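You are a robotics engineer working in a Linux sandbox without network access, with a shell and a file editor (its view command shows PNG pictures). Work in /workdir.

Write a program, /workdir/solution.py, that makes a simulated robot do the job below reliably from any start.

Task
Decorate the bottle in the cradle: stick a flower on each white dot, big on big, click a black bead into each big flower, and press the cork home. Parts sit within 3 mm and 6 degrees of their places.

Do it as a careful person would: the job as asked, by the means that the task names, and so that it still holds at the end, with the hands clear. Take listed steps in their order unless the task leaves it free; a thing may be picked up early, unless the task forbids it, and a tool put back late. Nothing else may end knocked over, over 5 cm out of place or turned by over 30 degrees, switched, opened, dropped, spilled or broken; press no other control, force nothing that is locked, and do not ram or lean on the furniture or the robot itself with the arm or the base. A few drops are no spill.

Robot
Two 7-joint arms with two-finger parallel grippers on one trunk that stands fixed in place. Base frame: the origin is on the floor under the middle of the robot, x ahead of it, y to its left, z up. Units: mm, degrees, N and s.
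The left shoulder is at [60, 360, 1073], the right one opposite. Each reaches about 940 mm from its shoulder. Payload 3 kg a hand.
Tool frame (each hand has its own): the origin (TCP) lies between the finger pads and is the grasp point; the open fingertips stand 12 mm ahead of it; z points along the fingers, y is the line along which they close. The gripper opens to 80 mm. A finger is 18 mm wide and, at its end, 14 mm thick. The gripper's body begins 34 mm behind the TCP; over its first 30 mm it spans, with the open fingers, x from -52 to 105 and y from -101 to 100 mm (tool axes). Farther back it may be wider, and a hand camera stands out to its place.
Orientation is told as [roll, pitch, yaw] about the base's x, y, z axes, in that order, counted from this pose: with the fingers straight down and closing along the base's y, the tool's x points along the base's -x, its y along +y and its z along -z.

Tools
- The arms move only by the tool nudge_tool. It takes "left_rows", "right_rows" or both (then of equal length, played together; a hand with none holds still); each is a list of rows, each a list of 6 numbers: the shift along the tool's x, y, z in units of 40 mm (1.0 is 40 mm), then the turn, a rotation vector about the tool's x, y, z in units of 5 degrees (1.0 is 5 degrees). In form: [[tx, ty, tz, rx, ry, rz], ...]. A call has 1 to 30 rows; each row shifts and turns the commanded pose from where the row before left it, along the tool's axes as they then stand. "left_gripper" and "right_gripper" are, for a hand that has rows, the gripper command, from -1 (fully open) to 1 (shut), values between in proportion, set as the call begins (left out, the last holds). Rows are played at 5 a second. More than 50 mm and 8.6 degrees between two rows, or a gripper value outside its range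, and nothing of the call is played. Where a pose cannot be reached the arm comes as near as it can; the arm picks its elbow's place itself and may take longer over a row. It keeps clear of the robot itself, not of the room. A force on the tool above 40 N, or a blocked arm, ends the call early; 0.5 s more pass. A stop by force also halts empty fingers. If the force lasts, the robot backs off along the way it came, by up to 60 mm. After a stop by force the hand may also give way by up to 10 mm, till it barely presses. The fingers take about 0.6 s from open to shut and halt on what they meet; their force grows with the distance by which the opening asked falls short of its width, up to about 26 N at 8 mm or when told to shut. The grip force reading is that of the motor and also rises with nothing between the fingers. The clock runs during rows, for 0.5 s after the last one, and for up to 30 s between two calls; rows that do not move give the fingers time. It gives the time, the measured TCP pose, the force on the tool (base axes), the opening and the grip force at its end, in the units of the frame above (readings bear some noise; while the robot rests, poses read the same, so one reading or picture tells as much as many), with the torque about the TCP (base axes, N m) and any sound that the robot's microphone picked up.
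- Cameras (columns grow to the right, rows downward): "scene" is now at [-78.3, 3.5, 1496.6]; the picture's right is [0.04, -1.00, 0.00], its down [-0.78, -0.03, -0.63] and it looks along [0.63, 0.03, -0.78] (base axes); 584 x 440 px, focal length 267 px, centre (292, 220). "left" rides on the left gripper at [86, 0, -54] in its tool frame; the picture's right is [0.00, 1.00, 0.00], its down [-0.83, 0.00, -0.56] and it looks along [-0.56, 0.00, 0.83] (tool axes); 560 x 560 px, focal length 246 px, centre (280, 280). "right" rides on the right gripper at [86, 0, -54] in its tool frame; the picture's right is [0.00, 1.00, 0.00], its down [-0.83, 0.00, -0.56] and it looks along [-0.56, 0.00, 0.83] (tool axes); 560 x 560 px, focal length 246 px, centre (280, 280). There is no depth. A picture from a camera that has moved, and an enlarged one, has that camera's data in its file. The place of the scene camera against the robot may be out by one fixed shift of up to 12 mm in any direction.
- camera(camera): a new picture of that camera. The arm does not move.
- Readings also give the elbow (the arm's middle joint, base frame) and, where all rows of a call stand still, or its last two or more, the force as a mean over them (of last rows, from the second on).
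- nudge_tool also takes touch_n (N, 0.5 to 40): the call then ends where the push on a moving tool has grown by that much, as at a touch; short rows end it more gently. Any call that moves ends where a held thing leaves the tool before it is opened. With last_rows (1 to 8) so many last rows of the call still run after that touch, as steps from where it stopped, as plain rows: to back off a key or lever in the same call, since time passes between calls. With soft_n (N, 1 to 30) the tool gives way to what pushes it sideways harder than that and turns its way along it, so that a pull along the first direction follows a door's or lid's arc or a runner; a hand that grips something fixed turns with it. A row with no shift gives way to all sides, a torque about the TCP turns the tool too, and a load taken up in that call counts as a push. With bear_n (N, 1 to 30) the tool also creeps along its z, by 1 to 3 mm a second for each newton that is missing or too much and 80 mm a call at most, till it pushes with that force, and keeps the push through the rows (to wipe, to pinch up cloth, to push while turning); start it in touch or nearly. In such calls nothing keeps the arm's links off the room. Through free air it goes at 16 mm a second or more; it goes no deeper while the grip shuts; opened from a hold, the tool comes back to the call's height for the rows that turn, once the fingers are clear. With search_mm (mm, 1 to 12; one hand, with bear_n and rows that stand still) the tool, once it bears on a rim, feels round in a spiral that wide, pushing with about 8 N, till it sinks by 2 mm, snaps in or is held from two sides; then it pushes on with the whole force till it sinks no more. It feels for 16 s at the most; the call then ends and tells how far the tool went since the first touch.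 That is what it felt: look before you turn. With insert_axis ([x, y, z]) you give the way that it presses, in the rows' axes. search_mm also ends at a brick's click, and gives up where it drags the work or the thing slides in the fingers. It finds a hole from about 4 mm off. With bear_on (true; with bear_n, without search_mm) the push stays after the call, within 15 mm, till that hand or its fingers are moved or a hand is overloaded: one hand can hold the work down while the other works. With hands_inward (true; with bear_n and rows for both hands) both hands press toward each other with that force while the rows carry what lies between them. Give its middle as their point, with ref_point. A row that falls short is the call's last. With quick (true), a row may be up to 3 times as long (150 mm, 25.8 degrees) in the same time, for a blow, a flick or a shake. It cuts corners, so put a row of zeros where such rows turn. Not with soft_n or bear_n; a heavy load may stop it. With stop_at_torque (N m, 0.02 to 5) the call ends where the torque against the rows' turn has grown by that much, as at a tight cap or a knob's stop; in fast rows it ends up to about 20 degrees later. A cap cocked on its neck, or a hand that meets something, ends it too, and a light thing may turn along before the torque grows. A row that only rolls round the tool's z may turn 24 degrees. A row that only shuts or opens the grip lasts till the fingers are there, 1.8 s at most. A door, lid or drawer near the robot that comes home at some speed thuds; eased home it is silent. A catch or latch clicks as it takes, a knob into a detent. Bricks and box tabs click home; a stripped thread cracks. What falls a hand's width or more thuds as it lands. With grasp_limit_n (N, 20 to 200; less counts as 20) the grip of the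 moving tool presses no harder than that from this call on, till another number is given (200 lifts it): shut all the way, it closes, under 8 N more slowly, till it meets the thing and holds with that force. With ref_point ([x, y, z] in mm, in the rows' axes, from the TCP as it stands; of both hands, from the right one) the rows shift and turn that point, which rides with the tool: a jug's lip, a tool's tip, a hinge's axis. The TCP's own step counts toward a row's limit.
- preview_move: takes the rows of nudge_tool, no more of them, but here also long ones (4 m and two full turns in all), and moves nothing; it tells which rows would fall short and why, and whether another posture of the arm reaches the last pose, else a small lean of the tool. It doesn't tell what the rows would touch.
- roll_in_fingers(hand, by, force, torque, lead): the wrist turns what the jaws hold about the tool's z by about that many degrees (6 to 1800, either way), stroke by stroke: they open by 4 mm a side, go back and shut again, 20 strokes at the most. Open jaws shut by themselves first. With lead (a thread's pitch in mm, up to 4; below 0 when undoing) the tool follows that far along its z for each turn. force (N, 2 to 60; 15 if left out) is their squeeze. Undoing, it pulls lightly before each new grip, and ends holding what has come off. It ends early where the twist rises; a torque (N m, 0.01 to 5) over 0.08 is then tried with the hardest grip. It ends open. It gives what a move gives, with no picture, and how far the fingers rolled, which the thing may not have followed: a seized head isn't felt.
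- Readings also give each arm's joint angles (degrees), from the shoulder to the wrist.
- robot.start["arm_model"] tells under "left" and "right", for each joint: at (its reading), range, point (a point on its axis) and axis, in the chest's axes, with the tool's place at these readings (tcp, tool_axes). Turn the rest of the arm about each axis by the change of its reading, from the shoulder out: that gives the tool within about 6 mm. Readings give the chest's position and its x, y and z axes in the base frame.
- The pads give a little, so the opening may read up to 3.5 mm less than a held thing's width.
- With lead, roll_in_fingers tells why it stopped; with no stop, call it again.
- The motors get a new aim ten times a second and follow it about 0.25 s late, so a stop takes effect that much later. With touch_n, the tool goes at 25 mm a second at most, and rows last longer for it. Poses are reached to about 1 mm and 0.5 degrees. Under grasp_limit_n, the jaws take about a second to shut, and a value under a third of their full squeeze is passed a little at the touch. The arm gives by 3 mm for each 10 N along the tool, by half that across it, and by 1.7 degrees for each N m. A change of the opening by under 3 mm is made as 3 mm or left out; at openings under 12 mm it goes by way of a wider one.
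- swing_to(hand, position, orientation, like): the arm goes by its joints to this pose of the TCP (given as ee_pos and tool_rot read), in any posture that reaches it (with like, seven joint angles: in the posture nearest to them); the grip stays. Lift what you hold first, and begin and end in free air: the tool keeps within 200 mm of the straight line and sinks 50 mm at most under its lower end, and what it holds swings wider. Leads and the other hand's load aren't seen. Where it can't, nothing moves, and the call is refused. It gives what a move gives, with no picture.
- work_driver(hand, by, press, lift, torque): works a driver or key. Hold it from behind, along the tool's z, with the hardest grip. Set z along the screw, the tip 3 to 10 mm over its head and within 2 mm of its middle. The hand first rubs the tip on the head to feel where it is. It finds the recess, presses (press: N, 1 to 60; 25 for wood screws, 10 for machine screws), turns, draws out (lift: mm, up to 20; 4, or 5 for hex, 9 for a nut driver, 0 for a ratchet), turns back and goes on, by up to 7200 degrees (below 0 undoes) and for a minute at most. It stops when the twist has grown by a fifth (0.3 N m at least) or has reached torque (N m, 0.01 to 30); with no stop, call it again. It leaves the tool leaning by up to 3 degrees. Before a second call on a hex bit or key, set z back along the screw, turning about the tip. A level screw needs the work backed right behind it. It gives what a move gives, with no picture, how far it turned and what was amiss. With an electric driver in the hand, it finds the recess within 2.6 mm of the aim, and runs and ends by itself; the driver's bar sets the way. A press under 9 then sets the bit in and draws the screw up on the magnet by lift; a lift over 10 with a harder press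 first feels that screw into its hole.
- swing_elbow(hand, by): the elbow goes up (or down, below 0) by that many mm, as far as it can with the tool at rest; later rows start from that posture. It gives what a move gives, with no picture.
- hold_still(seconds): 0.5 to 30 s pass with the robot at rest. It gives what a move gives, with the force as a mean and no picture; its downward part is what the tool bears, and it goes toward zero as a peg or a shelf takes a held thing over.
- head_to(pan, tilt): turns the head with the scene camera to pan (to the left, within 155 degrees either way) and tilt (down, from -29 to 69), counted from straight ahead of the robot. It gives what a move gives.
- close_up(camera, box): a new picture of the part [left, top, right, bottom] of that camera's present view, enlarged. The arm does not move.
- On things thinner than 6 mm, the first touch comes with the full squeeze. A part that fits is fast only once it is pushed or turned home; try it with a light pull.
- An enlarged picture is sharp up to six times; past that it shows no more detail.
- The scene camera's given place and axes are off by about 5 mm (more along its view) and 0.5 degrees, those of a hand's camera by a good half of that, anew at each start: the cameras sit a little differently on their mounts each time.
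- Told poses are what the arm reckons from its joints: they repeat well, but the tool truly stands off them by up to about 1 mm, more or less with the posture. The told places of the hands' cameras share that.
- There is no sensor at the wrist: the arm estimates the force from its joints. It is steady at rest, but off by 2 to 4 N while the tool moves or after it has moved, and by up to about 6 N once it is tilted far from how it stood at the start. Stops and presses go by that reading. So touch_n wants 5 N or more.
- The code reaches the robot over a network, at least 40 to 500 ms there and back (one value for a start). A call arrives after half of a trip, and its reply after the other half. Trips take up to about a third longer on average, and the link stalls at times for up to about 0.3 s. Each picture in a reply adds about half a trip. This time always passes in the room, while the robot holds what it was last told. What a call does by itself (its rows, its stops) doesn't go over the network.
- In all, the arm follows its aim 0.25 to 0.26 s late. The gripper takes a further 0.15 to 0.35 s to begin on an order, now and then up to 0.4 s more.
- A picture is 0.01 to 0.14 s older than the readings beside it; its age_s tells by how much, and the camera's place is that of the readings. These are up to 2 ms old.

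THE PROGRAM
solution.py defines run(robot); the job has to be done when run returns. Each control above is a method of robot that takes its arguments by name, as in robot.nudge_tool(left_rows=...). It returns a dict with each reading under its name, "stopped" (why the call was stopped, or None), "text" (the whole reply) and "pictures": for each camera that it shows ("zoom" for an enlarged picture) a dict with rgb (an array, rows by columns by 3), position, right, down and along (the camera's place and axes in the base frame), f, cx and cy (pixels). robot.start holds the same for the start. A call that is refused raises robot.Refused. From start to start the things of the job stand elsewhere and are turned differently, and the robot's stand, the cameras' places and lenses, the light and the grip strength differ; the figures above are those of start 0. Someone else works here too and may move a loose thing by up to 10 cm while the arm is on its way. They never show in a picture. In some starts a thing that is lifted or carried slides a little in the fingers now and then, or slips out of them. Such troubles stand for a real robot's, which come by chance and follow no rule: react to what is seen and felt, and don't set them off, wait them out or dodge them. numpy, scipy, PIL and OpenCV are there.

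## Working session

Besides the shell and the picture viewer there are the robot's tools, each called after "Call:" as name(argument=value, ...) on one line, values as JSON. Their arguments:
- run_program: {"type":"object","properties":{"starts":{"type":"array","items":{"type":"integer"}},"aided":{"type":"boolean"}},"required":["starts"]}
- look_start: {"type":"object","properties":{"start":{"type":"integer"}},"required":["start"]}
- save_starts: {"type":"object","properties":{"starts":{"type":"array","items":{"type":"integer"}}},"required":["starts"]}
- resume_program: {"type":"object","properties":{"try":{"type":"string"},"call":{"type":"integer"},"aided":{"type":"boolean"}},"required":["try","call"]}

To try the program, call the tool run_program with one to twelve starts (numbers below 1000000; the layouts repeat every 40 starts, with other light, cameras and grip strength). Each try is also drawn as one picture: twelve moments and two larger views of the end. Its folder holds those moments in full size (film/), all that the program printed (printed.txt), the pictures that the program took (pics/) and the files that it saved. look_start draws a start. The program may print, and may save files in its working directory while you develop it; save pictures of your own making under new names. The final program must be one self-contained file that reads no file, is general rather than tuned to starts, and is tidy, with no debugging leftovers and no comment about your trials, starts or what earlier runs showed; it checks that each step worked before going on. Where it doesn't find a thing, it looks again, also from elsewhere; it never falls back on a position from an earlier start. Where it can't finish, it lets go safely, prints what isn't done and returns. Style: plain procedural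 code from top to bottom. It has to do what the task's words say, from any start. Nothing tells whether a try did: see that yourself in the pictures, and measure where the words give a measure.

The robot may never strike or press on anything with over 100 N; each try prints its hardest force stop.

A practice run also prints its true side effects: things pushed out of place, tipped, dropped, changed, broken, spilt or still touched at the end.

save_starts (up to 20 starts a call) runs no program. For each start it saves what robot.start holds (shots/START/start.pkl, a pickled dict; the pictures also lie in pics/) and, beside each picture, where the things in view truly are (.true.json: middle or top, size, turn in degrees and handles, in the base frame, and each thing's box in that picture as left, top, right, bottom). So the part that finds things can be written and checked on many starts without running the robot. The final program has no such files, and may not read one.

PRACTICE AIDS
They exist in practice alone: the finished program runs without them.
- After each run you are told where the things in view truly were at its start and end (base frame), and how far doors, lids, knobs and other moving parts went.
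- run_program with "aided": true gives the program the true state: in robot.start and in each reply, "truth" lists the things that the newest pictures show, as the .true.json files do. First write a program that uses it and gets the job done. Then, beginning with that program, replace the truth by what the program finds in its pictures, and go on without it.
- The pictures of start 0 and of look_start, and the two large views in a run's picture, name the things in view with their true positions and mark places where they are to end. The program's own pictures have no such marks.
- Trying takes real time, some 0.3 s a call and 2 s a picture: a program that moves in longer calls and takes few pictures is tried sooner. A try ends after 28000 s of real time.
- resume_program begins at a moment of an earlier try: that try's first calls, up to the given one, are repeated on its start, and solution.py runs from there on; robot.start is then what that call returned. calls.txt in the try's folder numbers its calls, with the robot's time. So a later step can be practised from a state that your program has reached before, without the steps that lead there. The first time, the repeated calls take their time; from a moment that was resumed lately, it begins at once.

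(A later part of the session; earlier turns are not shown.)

Call:
run_program(starts=[27,28,29,30,32,33,34,35,36,37,38], aided=true)

```text
start 27: the program ran to its end; ended at 1422 s after 810 calls; force stops 0; side effects: none; picture: runs/052_start27/film.png
truly, at the start (base frame, mm): big resin flower middle [563.0, 22.0, 773.0], turned 52.0 degrees; big resin flower middle [680.0, -334.0, 769.0], turned 98.0 degrees; big resin flower middle [589.0, -167.0, 774.0], turned -121.0 degrees; small resin flower middle [591.0, -305.0, 773.0], turned -47.0 degrees; small resin flower middle [725.0, -160.0, 775.0], turned -139.0 degrees; small resin flower middle [534.0, -286.0, 764.0], turned 105.0 degrees; centre bead middle [643.0, 184.0, 775.0], turned -34.0 degrees; centre bead middle [600.0, 58.0, 775.0], turned -89.0 degrees; centre bead middle [600.0, -95.0, 775.0], turned -51.0 degrees; bottle cork middle [704.0, 226.0, 785.0], turned -180.0 degrees; stem-painted bottle middle [700.0, 7.0, 791.0], turned 0.0 degrees; flower project board middle [670.0, -20.0, 776.0], turned -90.0 degrees; test card middle [870.0, 210.0, 760.0], turned -85.0 degrees; money plant middle [911.0, -206.0, 842.0], turned -90.0 degrees; plant jar middle [896.0, -192.0, 804.0], turned -90.0 degrees; fan vanes middle [1091.0, 179.0, 959.0], turned to 0.0 degrees (shut 0.0, open 180.0)
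truly, at the end (base frame, mm): big resin flower middle [679.0, 8.0, 818.0], turned 48.0 degrees; big resin flower middle [692.0, -39.0, 818.0], turned 94.0 degrees; big resin flower middle [721.0, -6.0, 818.0], turned -119.0 degrees; small resin flower middle [674.0, -73.0, 818.0], turned -44.0 degrees; small resin flower middle [727.0, -54.0, 818.0], turned -140.0 degrees; small resin flower middle [708.0, -85.0, 818.0], turned 102.0 degrees; centre bead middle [679.0, 8.0, 825.0], turned 164.0 degrees; centre bead middle [721.0, -6.0, 825.0], turned 162.0 degrees; centre bead middle [692.0, -39.0, 825.0], turned -138.0 degrees; bottle cork middle [700.0, 97.0, 791.0], turned 180.0 degrees; stem-painted bottle middle [700.0, -7.0, 791.0], turned 0.0 degrees; flower project board middle [670.0, -38.0, 776.0], turned -90.0 degrees; test card middle [870.0, 210.0, 760.0], turned -85.0 degrees; banding wheel plate middle [1020.0, 10.0, 809.0], turned to -0.0 degrees (shut 0.0, open 180.0); banding wheel middle [1020.0, 10.0, 777.0], turned -90.0 degrees; money plant middle [911.0, -206.0, 842.0], turned -90.0 degrees
truly, parts that move: fan vanes turns from 0 (shut) to 180 (open) degrees: 0 at the start, 0 to 0 on the way, 0 at the end; banding wheel plate turns from 0 (shut) to 180 (open) degrees: -0 at the start, -0 to -0 on the way, -0 at the end; fan speed dial turns from 0 (shut) to 120 (open) degrees: 0 at the start, 0 to 0 on the way, 0 at the end

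start 28: the program ran to its end; ended at 1191 s after 776 calls; force stops 0; side effects: none; picture: runs/052_start28/film.png
truly, at the start (base frame, mm): big resin flower middle [802.0, -292.0, 772.0], turned -158.0 degrees; big resin flower middle [538.0, -105.0, 773.0], turned -136.0 degrees; big resin flower middle [686.0, -244.0, 773.0], turned -86.0 degrees; small resin flower middle [620.0, -179.0, 773.0], turned 80.0 degrees; small resin flower middle [806.0, -203.0, 775.0], turned -37.0 degrees; small resin flower middle [871.0, -195.0, 773.0], turned 8.0 degrees; centre bead middle [381.0, 121.0, 775.0], turned -25.0 degrees; centre bead middle [456.0, 230.0, 766.0], turned -169.0 degrees; centre bead middle [712.0, -133.0, 776.0], turned -116.0 degrees; bottle cork middle [479.0, 163.0, 785.0], turned -134.0 degrees; stem-painted bottle middle [631.0, 6.0, 791.0], turned 45.0 degrees; flower project board middle [629.0, -35.0, 776.0], turned -45.0 degrees; test card middle [608.0, 269.0, 760.0], turned -40.0 degrees
truly, at the end (base frame, mm): big resin flower middle [657.0, -32.0, 818.0], turned -153.0 degrees; big resin flower middle [615.0, -10.0, 818.0], turned -138.0 degrees; big resin flower middle [656.0, 13.0, 818.0], turned -83.0 degrees; small resin flower middle [693.0, -19.0, 818.0], turned 149.0 degrees; small resin flower middle [669.0, -70.0, 818.0], turned -126.0 degrees; small resin flower middle [702.0, -55.0, 818.0], turned -6.0 degrees; centre bead middle [657.0, -32.0, 825.0], turned -131.0 degrees; centre bead middle [615.0, -10.0, 825.0], turned 129.0 degrees; centre bead middle [656.0, 13.0, 825.0], turned 94.0 degrees; bottle cork middle [566.0, 69.0, 791.0], turned -135.0 degrees; stem-painted bottle middle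 [640.0, -5.0, 791.0], turned 45.0 degrees; flower project board middle [641.0, -47.0, 776.0], turned -45.0 degrees; test card middle [608.0, 269.0, 760.0], turned -40.0 degrees; banding wheel plate middle [856.0, 234.0, 809.0], turned to -0.0 degrees (shut 0.0, open 180.0); banding wheel middle [856.0, 234.0, 777.0], turned -45.0 degrees; money plant middle [931.0, 3.0, 842.0], turned -45.0 degrees
truly, parts that move: ink pad lid turns from 0 (shut) to 150 (open) degrees: -0 at the start, -0 to -0 on the way, -0 at the end; banding wheel plate turns from 0 (shut) to 180 (open) degrees: -0 at the start, -0 to -0 on the way, -0 at the end; fan vanes turns from 0 (shut) to 180 (open) degrees: 0 at the start, 0 to 0 on the way, 0 at the end; fan speed dial turns from 0 (shut) to 120 (open) degrees: 0 at the start, 0 to 0 on the way, 0 at the end

start 29: the program ran to its end; ended at 1100 s after 759 calls; force stops 0; side effects: none; picture: runs/052_start29/film.png
truly, at the start (base frame, mm): big resin flower middle [629.0, -51.0, 773.0], turned 88.0 degrees; big resin flower middle [518.0, 29.0, 773.0], turned -114.0 degrees; big resin flower middle [832.0, -36.0, 773.0], turned 161.0 degrees; small resin flower middle [773.0, -265.0, 768.0], turned 48.0 degrees; small resin flower middle [746.0, -180.0, 775.0], turned 147.0 degrees; small resin flower middle [523.0, -25.0, 773.0], turned -28.0 degrees; centre bead middle [609.0, -2.0, 775.0], turned 11.0 degrees; centre bead middle [410.0, 60.0, 766.0], turned -173.0 degrees; centre bead middle [481.0, 44.0, 775.0], turned -97.0 degrees; bottle cork middle [479.0, 234.0, 785.0], turned -134.0 degrees; fan vanes middle [786.0, 474.0, 959.0], turned to 0.0 degrees (shut 0.0, open 180.0); test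 card middle [608.0, 340.0, 760.0], turned -40.0 degrees; stem-painted bottle middle [631.0, 76.0, 791.0], turned 45.0 degrees; fan middle [759.0, 519.0, 909.0], turned 31.0 degrees; flower project board middle [629.0, 36.0, 776.0], turned -45.0 degrees; banding wheel plate middle [855.0, 304.0, 809.0], turned to -0.0 degrees (shut 0.0, open 180.0)
truly, at the end (base frame, mm): big resin flower middle [659.0, 81.0, 818.0], turned 60.0 degrees; big resin flower middle [616.0, 60.0, 818.0], turned -115.0 degrees; big resin flower middle [660.0, 36.0, 818.0], turned -132.0 degrees; small resin flower middle [703.0, 14.0, 818.0], turned -89.0 degrees; small resin flower middle [671.0, -1.0, 818.0], turned 150.0 degrees; small resin flower middle [695.0, 50.0, 818.0], turned 78.0 degrees; centre bead middle [659.0, 81.0, 825.0], turned 105.0 degrees; centre bead middle [616.0, 60.0, 825.0], turned 45.0 degrees; centre bead middle [660.0, 36.0, 825.0], turned -98.0 degrees; bottle cork middle [569.0, 138.0, 791.0], turned -135.0 degrees; stem-painted bottle middle [642.0, 64.0, 791.0], turned 45.0 degrees; flower project board middle [643.0, 23.0, 776.0], turned -45.0 degrees; test card middle [608.0, 340.0, 760.0], turned -40.0 degrees; banding wheel plate middle [855.0, 304.0, 809.0], turned to -0.0 degrees (shut 0.0, open 180.0); banding wheel middle [855.0, 304.0, 777.0], turned -45.0 degrees; money plant middle [931.0, 74.0, 842.0], turned -45.0 degrees
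truly, parts that move: fan vanes turns from 0 (shut) to 180 (open) degrees: 0 at the start, 0 to 0 on the way, 0 at the end; banding wheel plate turns from 0 (shut) to 180 (open) degrees: -0 at the start, -0 to -0 on the way, -0 at the end; ink pad lid turns from 0 (shut) to 150 (open) degrees: -0 at the start, -0 to -0 on the way, -0 at the end; fan speed dial turns from 0 (shut) to 120 (open) degrees: 0 at the start, 0 to 0 on the way, 0 at the end

start 30: the program ran to its end; ended at 1021 s after 709 calls; force stops 0; side effects: none; picture: runs/052_start30/film.png
truly, at the start (base frame, mm): big resin flower middle [656.0, -168.0, 775.0], turned -33.0 degrees; big resin flower middle [733.0, -205.0, 773.0], turned 45.0 degrees; big resin flower middle [554.0, -119.0, 773.0], turned -121.0 degrees; small resin flower middle [673.0, -239.0, 773.0], turned 119.0 degrees; small resin flower middle [761.0, -172.0, 773.0], turned 39.0 degrees; small resin flower middle [702.0, 3.0, 774.0], turned -41.0 degrees; centre bead middle [492.0, -84.0, 766.0], turned -33.0 degrees; centre bead middle [547.0, -33.0, 775.0], turned 133.0 degrees; centre bead middle [568.0, -173.0, 766.0], turned 44.0 degrees; bottle cork middle [408.0, 234.0, 785.0], turned -134.0 degrees; stem-painted bottle middle [560.0, 76.0, 791.0], turned 45.0 degrees; flower project board middle [559.0, 36.0, 776.0], turned -45.0 degrees; money plant middle [860.0, 74.0, 842.0], turned -45.0 degrees; plant jar middle [841.0, 74.0, 804.0], turned -45.0 degrees; test card middle [537.0, 340.0, 760.0], turned -40.0 degrees; banding wheel plate middle [785.0, 304.0, 809.0], turned to -0.0 degrees (shut 0.0, open 180.0)
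truly, at the end (base frame, mm): big resin flower middle [589.0, 79.0, 818.0], turned -36.0 degrees; big resin flower middle [588.0, 36.0, 818.0], turned 120.0 degrees; big resin flower middle [545.0, 59.0, 818.0], turned -97.0 degrees; small resin flower middle [633.0, 13.0, 818.0], turned 120.0 degrees; small resin flower middle [600.0, -2.0, 818.0], turned 162.0 degrees; small resin flower middle [623.0, 49.0, 818.0], turned -42.0 degrees; centre bead middle [588.0, 36.0, 825.0], turned -133.0 degrees; centre bead middle [589.0, 79.0, 825.0], turned 80.0 degrees; centre bead middle [545.0, 59.0, 825.0], turned 178.0 degrees; bottle cork middle [498.0, 138.0, 791.0], turned -136.0 degrees; stem-painted bottle middle [571.0, 64.0, 791.0], turned 44.0 degrees; flower project board middle [572.0, 23.0, 776.0], turned -45.0 degrees; test card middle [537.0, 340.0, 760.0], turned -40.0 degrees; banding wheel plate middle [785.0, 304.0, 809.0], turned to -0.0 degrees (shut 0.0, open 180.0); banding wheel middle [785.0, 304.0, 777.0], turned -45.0 degrees; money plant middle [860.0, 74.0, 842.0], turned -45.0 degrees
truly, parts that move: banding wheel plate turns from 0 (shut) to 180 (open) degrees: -0 at the start, -0 to -0 on the way, -0 at the end; ink pad lid turns from 0 (shut) to 150 (open) degrees: -0 at the start, -0 to -0 on the way, -0 at the end; fan vanes turns from 0 (shut) to 180 (open) degrees: 0 at the start, 0 to 0 on the way, 0 at the end; fan speed dial turns from 0 (shut) to 120 (open) degrees: 0 at the start, 0 to 0 on the way, 0 at the end

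start 32: the program ran to its end; ended at 1057 s after 704 calls; force stops 0; side effects: none; picture: runs/052_start32/film.png
truly, at the start (base frame, mm): big resin flower middle [621.0, -143.0, 774.0], turned -59.0 degrees; big resin flower middle [741.0, -123.0, 775.0], turned 36.0 degrees; big resin flower middle [772.0, -240.0, 773.0], turned -61.0 degrees; small resin flower middle [506.0, -61.0, 773.0], turned -142.0 degrees; small resin flower middle [719.0, -311.0, 769.0], turned -145.0 degrees; small resin flower middle [632.0, -256.0, 773.0], turned -159.0 degrees; centre bead middle [400.0, 94.0, 775.0], turned -169.0 degrees; centre bead middle [398.0, -68.0, 766.0], turned 26.0 degrees; bottle cork middle [409.0, 163.0, 785.0], turned -135.0 degrees; fan vanes middle [716.0, 403.0, 959.0], turned to 0.0 degrees (shut 0.0, open 180.0); test card middle [537.0, 269.0, 760.0], turned -40.0 degrees; stem-painted bottle middle [560.0, 5.0, 791.0], turned 45.0 degrees; banding wheel plate middle [785.0, 233.0, 809.0], turned to -0.0 degrees (shut 0.0, open 180.0); flower project board middle [559.0, -35.0, 776.0], turned -45.0 degrees; fan middle [689.0, 448.0, 909.0], turned 31.0 degrees; banding wheel middle [785.0, 233.0, 777.0], turned -45.0 degrees
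truly, at the end (base frame, mm): big resin flower middle [546.0, -13.0, 818.0], turned -39.0 degrees; big resin flower middle [588.0, 8.0, 818.0], turned 24.0 degrees; big resin flower middle [588.0, -36.0, 818.0], turned -66.0 degrees; small resin flower middle [623.0, -23.0, 818.0], turned -144.0 degrees; small resin flower middle [633.0, -58.0, 818.0], turned -43.0 degrees; small resin flower middle [601.0, -73.0, 818.0], turned 162.0 degrees; centre bead middle [588.0, 8.0, 825.0], turned 128.0 degrees; centre bead middle [588.0, -36.0, 825.0], turned -137.0 degrees; centre bead middle [546.0, -13.0, 825.0], turned -16.0 degrees; bottle cork middle [498.0, 66.0, 791.0], turned -135.0 degrees; stem-painted bottle middle [572.0, -8.0, 791.0], turned 45.0 degrees; flower project board middle [572.0, -49.0, 776.0], turned -45.0 degrees; test card middle [537.0, 269.0, 760.0], turned -40.0 degrees; banding wheel plate middle [785.0, 233.0, 809.0], turned to -0.0 degrees (shut 0.0, open 180.0); banding wheel middle [785.0, 233.0, 777.0], turned -45.0 degrees; money plant middle [860.0, 3.0, 842.0], turned -45.0 degrees
truly, parts that move: fan vanes turns from 0 (shut) to 180 (open) degrees: 0 at the start, 0 to 0 on the way, 0 at the end; banding wheel plate turns from 0 (shut) to 180 (open) degrees: -0 at the start, -0 to -0 on the way, -0 at the end; ink pad lid turns from 0 (shut) to 150 (open) degrees: -0 at the start, -0 to -0 on the way, -0 at the end; fan speed dial turns from 0 (shut) to 120 (open) degrees: 0 at the start, 0 to 0 on the way, 0 at the end

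start 33: the program ran to its end; ended at 933 s after 619 calls; force stops 0; side effects: none; picture: runs/052_start33/film.png
truly, at the start (base frame, mm): big resin flower middle [417.0, 91.0, 773.0], turned 8.0 degrees; big resin flower middle [624.0, -320.0, 764.0], turned -63.0 degrees; big resin flower middle [583.0, -86.0, 774.0], turned 126.0 degrees; small resin flower middle [502.0, -190.0, 775.0], turned -74.0 degrees; small resin flower middle [481.0, -241.0, 775.0], turned 138.0 degrees; centre bead middle [580.0, 206.0, 775.0], turned -114.0 degrees; centre bead middle [623.0, 112.0, 775.0], turned -85.0 degrees; centre bead middle [483.0, 249.0, 775.0], turned -74.0 degrees; bottle cork middle [554.0, 276.0, 785.0], turned -180.0 degrees; money plant middle [761.0, -156.0, 842.0], turned -90.0 degrees; test card middle [720.0, 260.0, 760.0], turned -85.0 degrees; plant jar middle [746.0, -143.0, 804.0], turned -90.0 degrees; red paint pot middle [816.0, -198.0, 781.0], turned 45.0 degrees; flowered bottle middle [795.0, -287.0, 782.0], turned 15.0 degrees; magenta paint pot middle [817.0, -171.0, 781.0], turned 40.0 degrees; stem-painted bottle middle [550.0, 57.0, 791.0], turned 0.0 degrees
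truly, at the end (base frame, mm): big resin flower middle [527.0, 51.0, 818.0], turned 6.0 degrees; big resin flower middle [541.0, 4.0, 818.0], turned 0.0 degrees; big resin flower middle [573.0, 37.0, 818.0], turned 124.0 degrees; small resin flower middle [576.0, -10.0, 818.0], turned -36.0 degrees; small resin flower middle [524.0, -30.0, 818.0], turned 138.0 degrees; small resin flower middle [556.0, -42.0, 818.0], turned 102.0 degrees; centre bead middle [541.0, 4.0, 825.0], turned -175.0 degrees; centre bead middle [573.0, 37.0, 825.0], turned 75.0 degrees; centre bead middle [527.0, 51.0, 825.0], turned -152.0 degrees; bottle cork middle [549.0, 141.0, 791.0], turned -180.0 degrees; stem-painted bottle middle [549.0, 36.0, 791.0], turned 0.0 degrees; flower project board middle [520.0, 8.0, 776.0], turned -90.0 degrees; test card middle [720.0, 260.0, 760.0], turned -85.0 degrees; banding wheel plate middle [870.0, 60.0, 809.0], turned to -0.0 degrees (shut 0.0, open 180.0); banding wheel middle [870.0, 60.0, 777.0], turned -90.0 degrees; money plant middle [761.0, -156.0, 842.0], turned -90.0 degrees
truly, parts that move: banding wheel plate turns from 0 (shut) to 180 (open) degrees: -0 at the start, -0 to -0 on the way, -0 at the end; fan vanes turns from 0 (shut) to 180 (open) degrees: 0 at the start, 0 to 0 on the way, 0 at the end; fan speed dial turns from 0 (shut) to 120 (open) degrees: 0 at the start, 0 to 0 on the way, 0 at the end

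start 34: the program ran to its end; ended at 2269 s after 1356 calls; force stops 0; side effects: none; picture: runs/052_start34/film.png
truly, at the start (base frame, mm): big resin flower middle [523.0, -183.0, 769.0], turned -78.0 degrees; big resin flower middle [610.0, -72.0, 773.0], turned 46.0 degrees; big resin flower middle [660.0, -38.0, 775.0], turned -175.0 degrees; small resin flower middle [693.0, -85.0, 775.0], turned 30.0 degrees; small resin flower middle [448.0, -64.0, 773.0], turned 125.0 degrees; centre bead middle [473.0, 191.0, 775.0], turned -123.0 degrees; centre bead middle [424.0, 29.0, 775.0], turned -125.0 degrees; bottle cork middle [373.0, 199.0, 785.0], turned -134.0 degrees; fan vanes middle [680.0, 439.0, 959.0], turned to 0.0 degrees (shut 0.0, open 180.0); banding wheel plate middle [749.0, 269.0, 809.0], turned to -0.0 degrees (shut 0.0, open 180.0); test card middle [502.0, 304.0, 760.0], turned -40.0 degrees; fan middle [653.0, 484.0, 909.0], turned 31.0 degrees; stem-painted bottle middle [525.0, 41.0, 791.0], turned 45.0 degrees; fan speed dial middle [686.0, 429.0, 807.0], turned to 0.0 degrees (shut 0.0, open 120.0); banding wheel middle [749.0, 269.0, 777.0], turned -45.0 degrees; money plant middle [825.0, 39.0, 842.0], turned -45.0 degrees
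truly, at the end (base frame, mm): big resin flower middle [551.0, 1.0, 818.0], turned -170.0 degrees; big resin flower middle [508.0, 25.0, 818.0], turned 78.0 degrees; big resin flower middle [549.0, 45.0, 818.0], turned -174.0 degrees; small resin flower middle [596.0, -20.0, 818.0], turned 12.0 degrees; small resin flower middle [563.0, -36.0, 818.0], turned -18.0 degrees; small resin flower middle [586.0, 14.0, 818.0], turned 101.0 degrees; centre bead middle [508.0, 25.0, 825.0], turned -118.0 degrees; centre bead middle [549.0, 45.0, 825.0], turned 53.0 degrees; centre bead middle [551.0, 1.0, 825.0], turned -100.0 degrees; bottle cork middle [461.0, 103.0, 791.0], turned -135.0 degrees; stem-painted bottle middle [534.0, 29.0, 791.0], turned 45.0 degrees; flower project board middle [535.0, -12.0, 776.0], turned -45.0 degrees; test card middle [502.0, 304.0, 760.0], turned -40.0 degrees; banding wheel plate middle [749.0, 269.0, 809.0], turned to -0.0 degrees (shut 0.0, open 180.0); banding wheel middle [749.0, 269.0, 777.0], turned -45.0 degrees; money plant middle [825.0, 39.0, 842.0], turned -45.0 degrees
truly, parts that move: fan vanes turns from 0 (shut) to 180 (open) degrees: 0 at the start, 0 to 0 on the way, 0 at the end; banding wheel plate turns from 0 (shut) to 180 (open) degrees: -0 at the start, -0 to -0 on the way, -0 at the end; fan speed dial turns from 0 (shut) to 120 (open) degrees: 0 at the start, 0 to 0 on the way, 0 at the end; ink pad lid turns from 0 (shut) to 150 (open) degrees: -0 at the start, -0 to -0 on the way, -0 at the end

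start 35: the program ran to its end; ended at 1093 s after 715 calls; force stops 0; side effects: none; picture: runs/052_start35/film.png
truly, at the start (base frame, mm): big resin flower middle [764.0, 160.0, 773.0], turned 57.0 degrees; big resin flower middle [565.0, -239.0, 773.0], turned 63.0 degrees; big resin flower middle [593.0, -153.0, 775.0], turned -59.0 degrees; small resin flower middle [747.0, -396.0, 764.0], turned 138.0 degrees; small resin flower middle [572.0, 56.0, 773.0], turned -111.0 degrees; small resin flower middle [580.0, -317.0, 773.0], turned 22.0 degrees; centre bead middle [598.0, 108.0, 775.0], turned 150.0 degrees; centre bead middle [664.0, -124.0, 775.0], turned 57.0 degrees; centre bead middle [557.0, 120.0, 775.0], turned -52.0 degrees; bottle cork middle [704.0, 226.0, 785.0], turned -180.0 degrees; stem-painted bottle middle [700.0, 7.0, 791.0], turned 0.0 degrees; flower project board middle [670.0, -20.0, 776.0], turned -90.0 degrees; money plant middle [911.0, -206.0, 842.0], turned -90.0 degrees; plant jar middle [896.0, -193.0, 804.0], turned -90.0 degrees
truly, at the end (base frame, mm): big resin flower middle [680.0, -3.0, 818.0], turned 55.0 degrees; big resin flower middle [693.0, -48.0, 818.0], turned 115.0 degrees; big resin flower middle [725.0, -16.0, 818.0], turned -52.0 degrees; small resin flower middle [711.0, -95.0, 818.0], turned 145.0 degrees; small resin flower middle [729.0, -62.0, 818.0], turned 139.0 degrees; small resin flower middle [677.0, -84.0, 818.0], turned 24.0 degrees; centre bead middle [693.0, -48.0, 825.0], turned 168.0 degrees; centre bead middle [725.0, -16.0, 825.0], turned -166.0 degrees; centre bead middle [680.0, -3.0, 825.0], turned -173.0 degrees; bottle cork middle [699.0, 88.0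, 791.0], turned -179.0 degrees; stem-painted bottle middle [701.0, -17.0, 791.0], turned 1.0 degrees; flower project board middle [672.0, -44.0, 776.0], turned -90.0 degrees; test card middle [870.0, 210.0, 760.0], turned -85.0 degrees; banding wheel plate middle [1020.0, 10.0, 809.0], turned to -0.0 degrees (shut 0.0, open 180.0); banding wheel middle [1020.0, 10.0, 777.0], turned -90.0 degrees; money plant middle [911.0, -206.0, 842.0], turned -90.0 degrees
truly, parts that move: banding wheel plate turns from 0 (shut) to 180 (open) degrees: -0 at the start, -0 to -0 on the way, -0 at the end; fan vanes turns from 0 (shut) to 180 (open) degrees: 0 at the start, 0 to 0 on the way, 0 at the end; fan speed dial turns from 0 (shut) to 120 (open) degrees: 0 at the start, 0 to 0 on the way, 0 at the end

start 36: the program ran to its end; ended at 1103 s after 747 calls; force stops 0; side effects: none; picture: runs/052_start36/film.png
truly, at the start (base frame, mm): big resin flower middle [446.0, 10.0, 771.0], turned 156.0 degrees; big resin flower middle [510.0, 3.0, 773.0], turned 153.0 degrees; big resin flower middle [550.0, -213.0, 775.0], turned 9.0 degrees; small resin flower middle [473.0, -61.0, 773.0], turned 112.0 degrees; small resin flower middle [656.0, -313.0, 773.0], turned -41.0 degrees; small resin flower middle [511.0, -178.0, 775.0], turned -120.0 degrees; centre bead middle [661.0, 204.0, 775.0], turned 58.0 degrees; centre bead middle [526.0, -50.0, 775.0], turned 169.0 degrees; centre bead middle [557.0, 251.0, 775.0], turned -142.0 degrees; bottle cork middle [604.0, 226.0, 785.0], turned -180.0 degrees; money plant middle [811.0, -206.0, 842.0], turned -90.0 degrees; stem-painted bottle middle [600.0, 7.0, 791.0], turned 0.0 degrees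; plant jar middle [796.0, -193.0, 804.0], turned -90.0 degrees; flower project board middle [570.0, -20.0, 776.0], turned -90.0 degrees; magenta paint pot middle [867.0, -221.0, 781.0], turned 40.0 degrees; red paint pot middle [866.0, -248.0, 781.0], turned 45.0 degrees
truly, at the end (base frame, mm): big resin flower middle [619.0, -10.0, 818.0], turned 161.0 degrees; big resin flower middle [576.0, 3.0, 818.0], turned 156.0 degrees; big resin flower middle [590.0, -42.0, 818.0], turned -73.0 degrees; small resin flower middle [626.0, -57.0, 818.0], turned 120.0 degrees; small resin flower middle [607.0, -88.0, 818.0], turned 0.0 degrees; small resin flower middle [572.0, -78.0, 818.0], turned -120.0 degrees; centre bead middle [590.0, -42.0, 825.0], turned -176.0 degrees; centre bead middle [619.0, -10.0, 825.0], turned -67.0 degrees; centre bead middle [576.0, 3.0, 825.0], turned 159.0 degrees; bottle cork middle [597.0, 94.0, 791.0], turned -180.0 degrees; stem-painted bottle middle [598.0, -11.0, 791.0], turned 0.0 degrees; flower project board middle [569.0, -39.0, 776.0], turned -90.0 degrees; test card middle [770.0, 210.0, 760.0], turned -85.0 degrees; banding wheel plate middle [920.0, 10.0, 809.0], turned to -0.0 degrees (shut 0.0, open 180.0); banding wheel middle [920.0, 10.0, 777.0], turned -90.0 degrees; money plant middle [811.0, -206.0, 842.0], turned -90.0 degrees
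truly, parts that move: banding wheel plate turns from 0 (shut) to 180 (open) degrees: -0 at the start, -0 to -0 on the way, -0 at the end; fan vanes turns from 0 (shut) to 180 (open) degrees: 0 at the start, 0 to 0 on the way, 0 at the end; fan speed dial turns from 0 (shut) to 120 (open) degrees: 0 at the start, 0 to 0 on the way, 0 at the end

start 37: the program ran to its end; ended at 1042 s after 664 calls; force stops 0; side effects: none; picture: runs/052_start37/film.png
truly, at the start (base frame, mm): big resin flower middle [693.0, -364.0, 764.0], turned 27.0 degrees; big resin flower middle [526.0, -107.0, 773.0], turned -161.0 degrees; big resin flower middle [801.0, -380.0, 764.0], turned 103.0 degrees; small resin flower middle [612.0, -200.0, 773.0], turned 29.0 degrees; small resin flower middle [617.0, -259.0, 773.0], turned -100.0 degrees; small resin flower middle [888.0, -267.0, 773.0], turned 156.0 degrees; centre bead middle [364.0, -28.0, 768.0], turned -116.0 degrees; centre bead middle [566.0, -184.0, 775.0], turned -41.0 degrees; centre bead middle [563.0, 95.0, 775.0], turned -79.0 degrees; bottle cork middle [479.0, 93.0, 785.0], turned -134.0 degrees; stem-painted bottle middle [631.0, -65.0, 791.0], turned 45.0 degrees; flower project board middle [629.0, -106.0, 776.0], turned -45.0 degrees; test card middle [608.0, 198.0, 760.0], turned -40.0 degrees; fan vanes middle [786.0, 333.0, 959.0], turned to 0.0 degrees (shut 0.0, open 180.0); banding wheel plate middle [856.0, 163.0, 809.0], turned to -0.0 degrees (shut 0.0, open 180.0); money plant middle [931.0, -67.0, 842.0], turned -45.0 degrees
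truly, at the end (base frame, mm): big resin flower middle [653.0, -58.0, 818.0], turned 31.0 degrees; big resin flower middle [613.0, -80.0, 818.0], turned -161.0 degrees; big resin flower middle [655.0, -102.0, 818.0], turned 106.0 degrees; small resin flower middle [689.0, -88.0, 818.0], turned 30.0 degrees; small resin flower middle [668.0, -138.0, 818.0], turned -125.0 degrees; small resin flower middle [700.0, -123.0, 818.0], turned 139.0 degrees; centre bead middle [613.0, -80.0, 825.0], turned -12.0 degrees; centre bead middle [653.0, -58.0, 825.0], turned 83.0 degrees; centre bead middle [655.0, -102.0, 825.0], turned -167.0 degrees; bottle cork middle [563.0, -2.0, 791.0], turned -134.0 degrees; stem-painted bottle middle [638.0, -74.0, 791.0], turned 46.0 degrees; flower project board middle [639.0, -117.0, 776.0], turned -45.0 degrees; test card middle [608.0, 198.0, 760.0], turned -40.0 degrees; banding wheel plate middle [856.0, 163.0, 809.0], turned to -0.0 degrees (shut 0.0, open 180.0); banding wheel middle [856.0, 163.0, 777.0], turned -45.0 degrees; money plant middle [931.0, -67.0, 842.0], turned -45.0 degrees
truly, parts that move: fan vanes turns from 0 (shut) to 180 (open) degrees: 0 at the start, 0 to 0 on the way, 0 at the end; banding wheel plate turns from 0 (shut) to 180 (open) degrees: -0 at the start, -0 to -0 on the way, -0 at the end; fan speed dial turns from 0 (shut) to 120 (open) degrees: 0 at the start, 0 to 0 on the way, 0 at the end

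start 38: the program ran to its end; ended at 1443 s after 903 calls; force stops 0; side effects: none; picture: runs/052_start38/film.png
truly, at the start (base frame, mm): big resin flower middle [730.0, -151.0, 772.0], turned 141.0 degrees; big resin flower middle [445.0, -1.0, 773.0], turned -132.0 degrees; big resin flower middle [480.0, 43.0, 773.0], turned -36.0 degrees; small resin flower middle [660.0, -53.0, 775.0], turned 32.0 degrees; small resin flower middle [600.0, 3.0, 773.0], turned -63.0 degrees; small resin flower middle [579.0, -105.0, 773.0], turned 156.0 degrees; centre bead middle [407.0, 333.0, 775.0], turned -64.0 degrees; centre bead middle [428.0, 200.0, 775.0], turned -40.0 degrees; centre bead middle [481.0, -35.0, 775.0], turned -40.0 degrees; bottle cork middle [373.0, 269.0, 785.0], turned -134.0 degrees; test card middle [502.0, 375.0, 760.0], turned -40.0 degrees; stem-painted bottle middle [525.0, 112.0, 791.0], turned 45.0 degrees; fan vanes middle [680.0, 510.0, 959.0], turned to 0.0 degrees (shut 0.0, open 180.0); flower project board middle [523.0, 71.0, 776.0], turned -45.0 degrees; banding wheel plate middle [749.0, 340.0, 809.0], turned to -0.0 degrees (shut 0.0, open 180.0); fan middle [653.0, 554.0, 909.0], turned 31.0 degrees
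truly, at the end (base frame, mm): big resin flower middle [550.0, 72.0, 818.0], turned -76.0 degrees; big resin flower middle [551.0, 117.0, 818.0], turned -132.0 degrees; big resin flower middle [510.0, 95.0, 818.0], turned -39.0 degrees; small resin flower middle [596.0, 50.0, 818.0], turned 12.0 degrees; small resin flower middle [586.0, 85.0, 818.0], turned -21.0 degrees; small resin flower middle [564.0, 35.0, 818.0], turned 100.0 degrees; centre bead middle [510.0, 95.0, 825.0], turned -26.0 degrees; centre bead middle [551.0, 117.0, 825.0], turned 36.0 degrees; centre bead middle [550.0, 72.0, 825.0], turned -162.0 degrees; bottle cork middle [462.0, 175.0, 791.0], turned -135.0 degrees; stem-painted bottle middle [535.0, 100.0, 791.0], turned 45.0 degrees; flower project board middle [535.0, 60.0, 776.0], turned -45.0 degrees; test card middle [502.0, 375.0, 760.0], turned -40.0 degrees; banding wheel plate middle [749.0, 340.0, 809.0], turned to -0.0 degrees (shut 0.0, open 180.0); banding wheel middle [749.0, 340.0, 777.0], turned -45.0 degrees; money plant middle [825.0, 109.0, 842.0], turned -45.0 degrees
truly, parts that move: fan vanes turns from 0 (shut) to 180 (open) degrees: 0 at the start, 0 to 0 on the way, 0 at the end; banding wheel plate turns from 0 (shut) to 180 (open) degrees: -0 at the start, -0 to -0 on the way, -0 at the end; ink pad lid turns from 0 (shut) to 150 (open) degrees: -0 at the start, -0 to -0 on the way, -0 at the end; fan speed dial turns from 0 (shut) to 120 (open) degrees: 0 at the start, 0 to 0 on the way, 0 at the end
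```

```bash
cd /workdir; for d in runs/052_*; do echo $d; grep -v "^  \|^Trace\|^Refused\|^swing" $d/out.txt | sed 's/ bench .*//; s/ z26 t0//g; s/ z34 t0//g' | cut -c1-230; grep "rough" $d/log.txt | awk '{printf "%.1f ", $NF}'; echo; done
```

```text
runs/052_start27
left felt 791.0
right felt 790.8
closer small 0.34
closer small 0.38
slid small [0.7 0.2] by [ 0.8 -0.1] home 1 after small
closer small 0.38
slid small [0.5 0. ] by [ 0.5 -0.6] home 1 after bead
closer small 0.39
closer small 0.38
HOME 1111111111 tries [1, 1, 1, 2, 4, 2, 2, 2, 2, 1] real 1519
FINAL bi 1.6 z27 t0, bi 0.5, bi 1.5, sm 0.8, sm 0.5, sm 0.4, be 1.6, be 1.5, be 0.5, cork [-104.    0.    0.] t90 y180
TILT None None [58, 58, 58, 58, 58, 58, 32] big v-20 HELD, big v-7 HELD, big v22 HELD, small v-25 HELD, small v27 HELD, small v8 HELD
2.5 1.5 
runs/052_start28
left felt 791.1
right felt 790.9
slid big [-0.9  0.4] by [-0.7  0.9] home 1 after bead
off small [1.9 1.3] by [ 0.4 -0.2] home 1 after bead
slid small [0.1 0.1] by [-0.8 -0.4] home 1 after own
HOME 1111111111 tries [1, 1, 1, 2, 5, 2, 2, 2, 2, 1] real 1332
FINAL bi 0.8, bi 0.4, bi 1.3, sm 0.4, sm 1.0, sm 0.9, be 0.8, be 0.4, be 1.3, cork [-104.7   -0.     0. ] t90 y180
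TILT None None [57, 57, 57, 57, 57, 57, 33] big v-7 HELD, big v-21 HELD, big v23 HELD, small v27 HELD, small v-26 HELD, small v8 HELD
1.9 1.6 
runs/052_start29
left felt 790.5
right felt 790.4
slid small [0.5 0. ] by [ 0.  -1.4] home 1 after own
slid big [-0.1  0.5] by [-0.9  0.5] home 1 after bead
HOME 1111111111 tries [1, 1, 1, 2, 3, 2, 2, 2, 2, 1] real 1264
FINAL bi 0.8, bi 1.3, bi 0.8, sm 0.9, sm 0.3, sm 0.8, be 0.8, be 1.3, be 0.8, cork [-103.9    0.7    0. ] t90 y180
TILT None None [61, 61, 61, 61, 61, 61, 29] big v24 HELD, big v-21 HELD, big v-7 HELD, small v8 HELD, small v-25 HELD, small v28 HELD
2.1 1.9 
runs/052_start30
left felt 790.9
right felt 790.7
slid small [-0.5 -0.5] by [-0.3  0.7] home 1 after own
closer small 0.40
HOME 1111111111 tries [1, 1, 1, 3, 2, 2, 2, 2, 2, 1] real 1178
FINAL bi 1.9 z27 t0, bi 0.3, bi 1.3, sm 0.1, sm 0.3, sm 1.3, be 0.3, be 1.9, be 1.3, cork [-103.9    0.7    0. ] t90 y180
TILT None None [61, 61, 61, 61, 61, 61, 29] big v24 HELD, big v-8 HELD, big v-21 HELD, small v8 HELD, small v-25 HELD, small v26 HELD
2.1 1.1 
runs/052_start32
left felt 790.7
right felt 790.9
slid small [0.8 0.3] by [-0.2 -0.7] home 1 after own
slid small [ 1.3 -0.2] by [ 0.6 -0.5] home 1 after cork
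HOME 1111111111 tries [1, 1, 1, 2, 4, 2, 2, 2, 2, 1] real 1165
FINAL bi 0.6, bi 0.7 z27 t0, bi 1.2, sm 1.8 z27 t0, sm 0.9, sm 0.7, be 0.7, be 1.2, be 0.6, cork [-103.9   -0.7    0. ] t90 y180
TILT None None [62, 62, 62, 62, 62, 62, 28] big v-22 HELD, big v23 HELD, big v-8 HELD, small v25 HELD, small v8 HELD, small v-26 HELD
0.9 1.7 
runs/052_start33
left felt 790.7
right felt 791.5
HOME 1111111111 tries [1, 1, 1, 2, 2, 2, 2, 2, 2, 1] real 1059
FINAL bi 0.5 z27 t0, bi 0.5, bi 0.8, sm 0.8, sm 0.8, sm 1.4, be 0.5, be 0.8, be 0.5, cork [-104.    0.    0.] t90 y180
TILT None None [61, 61, 61, 61, 61, 61, 29] big v-22 HELD, big v-8 HELD, big v24 HELD, small v28 HELD, small v-25 HELD, small v7 HELD
1.0 2.1 
runs/052_start34
left felt 790.6
right felt 790.9
! fill: the flower did not stay on the middle of its dot
off big [-2.5 -3.1] by False home 0 after own
closer small 0.39
! fill: the bead would not lie well for a grip
! fill: the bead would not lie well for a grip
! fill: the bead would not lie well for a grip
closer small 0.38
slid small [ 0.5 -0.8] by [-0.4 -0.6] home 1 after bead
HOME 1111111111 tries [1, 1, 1, 3, 2, 2, 3, 4, 2, 1] real 2375
FINAL bi 1.2 z27 t0, bi 0.4, bi 2.1, sm 0.1, sm 0.7, sm 1.4, be 0.4, be 2.1, be 1.2, cork [-103.9   -0.7    0. ] t90 y180
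TILT None None [61, 61, 61, 61, 61, 61, 29] big v-8 HELD, big v-21 HELD, big v21 HELD, small v8 HELD, small v-26 HELD, small v26 HELD
1.9 1.4 
runs/052_start35
left felt 790.1
right felt 790.6
HOME 1111111111 tries [1, 1, 1, 2, 2, 2, 2, 2, 2, 1] real 1231
FINAL bi 0.7, bi 1.5, bi 0.8, sm 0.4 z27 t0, sm 1.4, sm 0.5, be 1.5, be 0.8, be 0.7, cork [-104.    0.    0.] t90 y180
TILT None None [62, 62, 62, 62, 62, 62, 28] big v-21 HELD, big v-9 HELD, big v24 HELD, small v8 HELD, small v26 HELD, small v-26 HELD
1.3 1.6 
runs/052_start36
left felt 790.9
right felt 790.9
! fill: the flower did not stay on the middle of its dot
off big [2.4 0.6] by False home 0 after own
HOME 1111111111 tries [1, 1, 1, 2, 2, 2, 2, 2, 2, 1] real 1232
FINAL bi 2.4 z27 t0, bi 0.8, bi 0.1, sm 0.2, sm 1.2, sm 0.5, be 0.1, be 2.4, be 0.8, cork [-104.     0.8    0. ] t90 y180
TILT None None [62, 62, 62, 62, 62, 62, 28] big v21 HELD, big v-21 HELD, big v-8 HELD, small v27 HELD, small v8 HELD, small v-26 HELD
2.6 1.6 
runs/052_start37
left felt 790.6
right felt 791.3
HOME 1111111111 tries [1, 1, 1, 2, 2, 2, 2, 2, 2, 1] real 1169
FINAL bi 2.0, bi 0.5, bi 0.8, sm 2.0, sm 1.3, sm 0.7, be 0.5, be 2.0, be 0.8, cork [-103.9    1.1    0. ] t90 y180
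TILT None None [59, 59, 59, 59, 59, 59, 31] big v22 HELD, big v-22 HELD, big v-8 HELD, small v25 HELD, small v-26 HELD, small v8 HELD
1.0 1.8 
runs/052_start38
left felt 790.7
right felt 791.0
! fill: the small flower is no longer where it was
! fill: the small flower is no longer where it was
! fill: the small flower is no longer where it was
closer small 0.38
closer small 0.40
! fill: the left arm was stopped: stopped in row 5 (left hand): the held thing left the tool; the 
! put_aside: the bead is not between the fingers
! fill: the hole of the flower is not where it was
closer small 0.35
HOME 1111111111 tries [1, 1, 1, 4, 3, 2, 2, 2, 4, 1] real 1503
FINAL bi 2.2, bi 0.4, bi 0.4, sm 0.9, sm 1.8, sm 1.1, be 0.4, be 0.4, be 2.2, cork [-104.7   -0.     0. ] t90 y180
TILT None None [62, 62, 62, 62, 62, 62, 28] big v-9 HELD, big v23 HELD, big v-21 HELD, small v8 HELD, small v25 HELD, small v-25 HELD
1.7 1.5 
```

```bash
cd /workdir; sed -n '/SEAT bead/,$p' runs/052_start34/log.txt | grep -v " seat p\|parked\|swung\|swing\|at grip\|TRUE\|push " | cut -c1-150 | head -120
```

```text
SEAT bead [ 0. 22. 31.] try 0 t 764
  fit p95 bead [-59 -83 -15] tilt 94 m 0.80 err [-0.8 -0.   0.3] tt 90
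  stage left [ 423   25  782    0    5 -213] op 17 cost 1.7 c [-0.2 -0.   7.3]
  hover p97 bead [-59 -83 -16] tilt 90 m 0.82 err [-1.   0.1 -0.3] tt 90
  fit p99 bead [ 120 -103  -15] tilt 90 m 0.82 err [0.6 0.1 1. ] tt 90
  stage right [ 537 -116  782    0    5  -41] op 17 cost 2.0 c [-0.2  0.   7.1]
  hover p101 bead [ 120 -103  -16] tilt 90 m 0.84 err [0.7 0.1 0.1] tt 90
  fit p103 bead [179 -38 -15] tilt 89 m 0.86 err [ 0.4 -0.7  0.3] tt 90
  stage right [ 625 -112  784    0   -5  181] op 17 cost 2.6 c [0.2 0.  7.6]
  hover p105 bead [178 -39 -15] tilt 90 m 0.91 err [-0.  -0.8  0.3] tt 90
  fit p107 bead [179 -41 -15] tilt 93 m 0.91 err [0.2 0.3 0.1] tt 90
  stage left [ 624 -114  784    0   -5 -179] op 17 cost 3.1 c [ 0.2 -0.   7.7]
  hover p109 bead [180 -39 -14] tilt 90 m 0.87 err [-0.1  0.6  0.4] tt 90
  fit p111 bead [ 120 -101  -15] tilt 89 m 0.83 err [ 0.6 -0.2  0.6] tt 90
  stage right [ 538 -115  783    0  -15  140] op 17 cost 3.6 c [2.4 0.  8.1]
  hover p113 bead [ 119 -101  -16] tilt 90 m 0.87 err [0.1 0.2 0.1] tt 90
  fit p115 bead [180 -39 -15] tilt 91 m 0.82 err [ 0.9 -0.4  0.3] tt 90
  stage left [ 623 -113  785    0   15    0] op 17 cost 3.9 c [-3.9 -0.   8. ]
  hover p117 bead [181 -38 -14] tilt 90 m 0.87 err [ 0.3 -0.4  0.2] tt 90
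the bead would not lie well for a grip
# ! fill: the bead would not lie well for a grip
  check p118 [ 0.8  0.1 -0. ] yaw 0.4 misfit 0.42 paint 0.99 left [ 31  26  -7 100  24  78  35]
SEAT bead [ 0. 21. 31.] try 1 t 1059
  fit p121 bead [-143   64  -15] tilt 89 m 0.83 err [ 0.2 -0.3  0.6] tt 90
  plan left [464 193 783   0 -15 -36] op 17 cost 6.1 c [-4.9  0.  10. ]
  hover p123 bead [-142   65  -16] tilt 90 m 0.75 err [ 0.9 -0.9 -0.1] tt 90
  held p124 bead [-25  52  57] tilt 1 m 0.67 err [-0.4 -0.  -1.6] tt 0 c [-5. -0. 10.] d [-0.1 -0.  -0.1] dang 0.8
  hole p125 big [ 0 21 26] tilt 1 m 0.76 err [ 0.1 -0.5 -0.2] tt 0 off [0.06 0.75 0.  ] r 2.84 seen 1.0
   in [ 0.2 -0.   0.5 -1.1  0.1 -1.2] [540.  66. 834.  -0.  76.  84.] height 1.7
  check p127 [0.4 0.2 0. ] yaw 0.4 misfit 0.35 paint 0.99 left [ 34  14 -10 120  40  57  58]
SEAT bead [-0. 22. 31.] try 2 t 1116
   press pose [538.8  56.4 845.2   0.9  -5.6  35.9]
   SOUND heard: snap snap
   give [-1.7  1.6 -7.3] reached [538.9  56.  844.6] [ 1.4 -0.3 14. ]
   pressed -0.4 True
  check p128 [0.4 0.2 0. ] yaw 0.4 misfit 0.39 paint 0.99 left [ 32  20  -9 110  32  69  46]
SEAT big [ 0. 23. 22.] try 0 t 1142
   press pose [ 5.382e+02  5.590e+01  8.451e+02  4.000e-01 -7.400e+00  4.200e+01]
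   give [-1.9  1.  -8.8] reached [537.7  55.9 844.6] [ 0.4  1.8 18.6]
   pressed -0.5
  check p129 [ 0.6 -0.1  0. ] yaw 0.4 misfit 0.40 paint 0.99 left [ 31  20  -8 110  31  69  47]
SEAT bead [33. -8. 31.] try 0 t 1172
  fit p131 bead [ 120 -101  -16] tilt 90 m 0.84 err [ 0.1 -0.2  0.1] tt 90
  stage left [ 539 -115  782    0    5  -40] op 17 cost 1.9 c [-0.2  0.   7.5]
  hover p133 bead [ 121 -100  -16] tilt 90 m 0.85 err [-0.4 -0.3 -0. ] tt 90
  fit p135 bead [ 120 -105  -15] tilt 93 m 0.82 err [ 1.1 -0.3  0.7] tt 90
  stage right [ 536 -117  782    0   -5  138] op 17 cost 2.0 c [0.2 0.  7.3]
  hover p137 bead [ 119 -105  -16] tilt 90 m 0.89 err [ 0.7 -0.1 -0. ] tt 90
  fit p139 bead [181 -40 -15] tilt 90 m 0.89 err [ 0.6 -0.3  0.2] tt 90
  stage right [ 625 -114  784    0    5    1] op 17 cost 2.5 c [-0.2  0.   7.7]
  hover p141 bead [181 -40 -15] tilt 90 m 0.83 err [ 0.8 -0.5  0.1] tt 90
  fit p143 bead [180 -41 -14] tilt 89 m 0.86 err [ 0.5 -0.1  0.7] tt 90
  stage left [ 624 -114  784    0   -5 -180] op 17 cost 3.1 c [0.2 0.  7.4]
  hover p145 bead [180 -39 -14] tilt 90 m 0.88 err [-0.3  0.5  0.6] tt 90
  fit p147 bead [ 120 -101  -15] tilt 89 m 0.73 err [ 0.7 -0.2  0.5] tt 90
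  stage right [ 538 -115  783    0   15  -40] op 17 cost 3.5 c [-2.4  0.   8.1]
  hover p149 bead [ 120 -101  -16] tilt 90 m 0.88 err [ 0.5 -0.1 -0.1] tt 90
  fit p151 bead [180 -40 -14] tilt 90 m 0.76 err [ 0.5 -0.7  1.2] tt 90
  stage left [ 624 -114  785    0   15    0] op 17 cost 4.0 c [-2.4 -0.   8.1]
  hover p153 bead [180 -38 -14] tilt 90 m 0.89 err [-0.4 -0.1  0.6] tt 90
the bead would not lie well for a grip
# ! fill: the bead would not lie well for a grip
  check p154 [ 0.5 -0.2  0. ] yaw 0.4 misfit 0.36 paint 0.99 left [ 14  26  13 100  16  76  40]
SEAT bead [33. -9. 31.] try 1 t 1441
  fit p157 bead [ 119 -101  -16] tilt 90 m 0.88 err [ 0.8 -0.5  0.1] tt 90
  stage left [ 538 -114  783    0  -15 -220] op 17 cost 4.8 c [ 2.4 -0.   8.3]
  hover p159 bead [ 120 -100  -15] tilt 90 m 0.85 err [-0.3 -0.3  0.1] tt 90
  fit p161 bead [ 119 -101  -15] tilt 89 m 0.86 err [0.4 0.2 0.5] tt 90
  stage right [ 539 -116  785    0   40  -40] op 17 cost 5.3 c [-4.8 -0.   8.4]
  hover p163 bead [ 120 -102  -16] tilt 90 m 0.80 err [ 0.3 -0.  -0.2] tt 90
  fit p165 bead [178 -39 -14] tilt 89 m 0.87 err [ 0.2 -0.6  0.4] tt 90
  stage right [ 621 -111  785    0  -15  176] op 17 cost 5.0 c [3.9 0.  8. ]
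  hover p167 bead [178 -39 -15] tilt 90 m 0.88 err [ 0.  -0.5  0.3] tt 90
  fit p169 bead [180 -39 -14] tilt 90 m 0.90 err [0.7 0.2 0.8] tt 90
  stage right [ 626 -114  786    0   30    0] op 17 cost 6.3 c [-3.9 -0.   8.8]
  hover p171 bead [180 -39 -15] tilt 90 m 0.90 err [0.6 0.4 0.3] tt 90
  fit p173 bead [181 -41 -15] tilt 90 m 0.89 err [1.  0.1 0. ] tt 90
  stage left [ 624 -116  784    0    5    0] op 17 cost 7.8 c [-0.2  0.   7.7]
  hover p175 bead [181 -40 -14] tilt 90 m 0.84 err [0.2 0.2 0.2] tt 90
  fit p177 bead [ 120 -101  -16] tilt 91 m 0.78 err [0.6 0.1 0.1] tt 90
  stage left [ 539 -115  784    0   30  -41] op 17 cost 7.7 c [-4.   0.   8.9]
  hover p179 bead [ 120 -100  -16] tilt 90 m 0.92 err [-0.1  0.2 -0.2] tt 90
the bead would not lie well for a grip
# ! fill: the bead would not lie well for a grip
  check p180 [ 0.7 -0.2  0. ] yaw 0.4 misfit 0.44 paint 0.99 left [ 12  26  15 101  16  76  40]
SEAT bead [33. -9. 31.] try 2 t 1712
  fit p183 bead [ 120 -104  -16] tilt 90 m 0.85 err [ 1.  -0.6  0.3] tt 90
  stage right [ 537 -117  784    0  -25  141] op 17 cost 8.3 c [3.4 0.  8.7]
  hover p185 bead [ 119 -104  -16] tilt 90 m 0.79 err [ 0.6 -0.4  0. ] tt 90
  fit p187 bead [180 -39 -14] tilt 89 m 0.85 err [ 0.7 -0.6  0.5] tt 90
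  stage left [ 625 -114  784    0   -5 -180] op 17 cost 9.6 c [0.2 0.  7.5]
  hover p189 bead [181 -37 -14] tilt 90 m 0.89 err [ 0.4 -0.4  0.5] tt 90
  fit p191 bead [ 120 -102  -15] tilt 89 m 0.85 err [ 0.3 -0.2  0.9] tt 90
  stage right [ 538 -115  782    0    5  -40] op 17 cost 9.8 c [-0.2  0.   7.2]
  hover p193 bead [ 120 -102  -16] tilt 90 m 0.85 err [ 0.4 -0.1  0.1] tt 90
  fit p195 bead [180 -40 -14] tilt 89 m 0.87 err [ 0.8 -0.2  0.4] tt 90
  stage right [ 624 -114  784    0   -5  180] op 17 cost 10.5 c [ 0.2 -0.   7.6]
  hover p197 bead [180 -40 -15] tilt 90 m 0.92 err [ 0.7 -0.   0.3] tt 90
  fit p199 bead [180 -40 -15] tilt 89 m 0.74 err [ 0.1 -0.5  0.2] tt 90
  stage left [ 626 -114  785    0  -15   -9] op 19 cost 11.9 c [3.9 0.  8. ]
  hover p201 bead [180 -38 -14] tilt 90 m 0.79 err [-0.1 -0.3  0.3] tt 90
  fit p203 bead [ 121 -102  -15] tilt 92 m 0.78 err [ 0.  -0.6  1.1] tt 90
  plan right [ 535 -110  783    0  -10  -65] op 17 cost 15.3 c [-5.4 -0.   8.8]
  hover p205 bead [ 121 -102  -16] tilt 90 m 0.77 err [ 0.  -0.6  0.1] tt 90
  held p206 bead [ 43 -50  57] tilt 0 m 0.79 err [ 0.7 -0.2 -0.4] tt 1 c [-6.5 -0.5  8.5] d [-0.2 -0.5 -0.3] dang 0.7
  hole p207 big [33 -9 26] tilt 2 m 0.62 err [ 0.4 -0.1 -0.9] tt 0 off [-0.38 -0.63  0.  ] r 2.81 seen 1.0
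   in [ 0.5  0.   1.5 -0.3  0.2 -0.1] [ 539.    5.  833.    0.   80. -120.] height 1.5
  check p209 [ 0.6 -0.4  0. ] yaw 0.3 misfit 0.29 paint 0.99 right [ -6  24  40 114  20  48  78]
SEAT bead [33. -9. 31.] try 3 t 1987
   press pose [543.   11.7 845.5  -0.   -0.  -15.6]
   SOUND heard: snap snap
   give [-1.3 -1.3 -7.1] reached [543.5  11.6 844.5] [ 1.  -1.2 12.3]
   pressed -0.0 True
  check p210 [ 0.5 -0.4  0. ] yaw 0.3 misfit 0.31 paint 0.99 right [ 1 38 38 91  2 75 56]
SEAT big [33. -8. 22.] try 0 t 2011
   press pose [542.8  11.7 845.5   0.   -0.  -18. ]
   give [-2.1 -1.4 -9.4] reached [543.2  12.  844.7] [-0.6  0.  19. ]
   pressed -0.2
  check p211 [ 0.5 -0.3  0. ] yaw 0.3 misfit 0.31 paint 0.99 right [ -4  31  40 103  11  62  68]
# closer small 0.38
```

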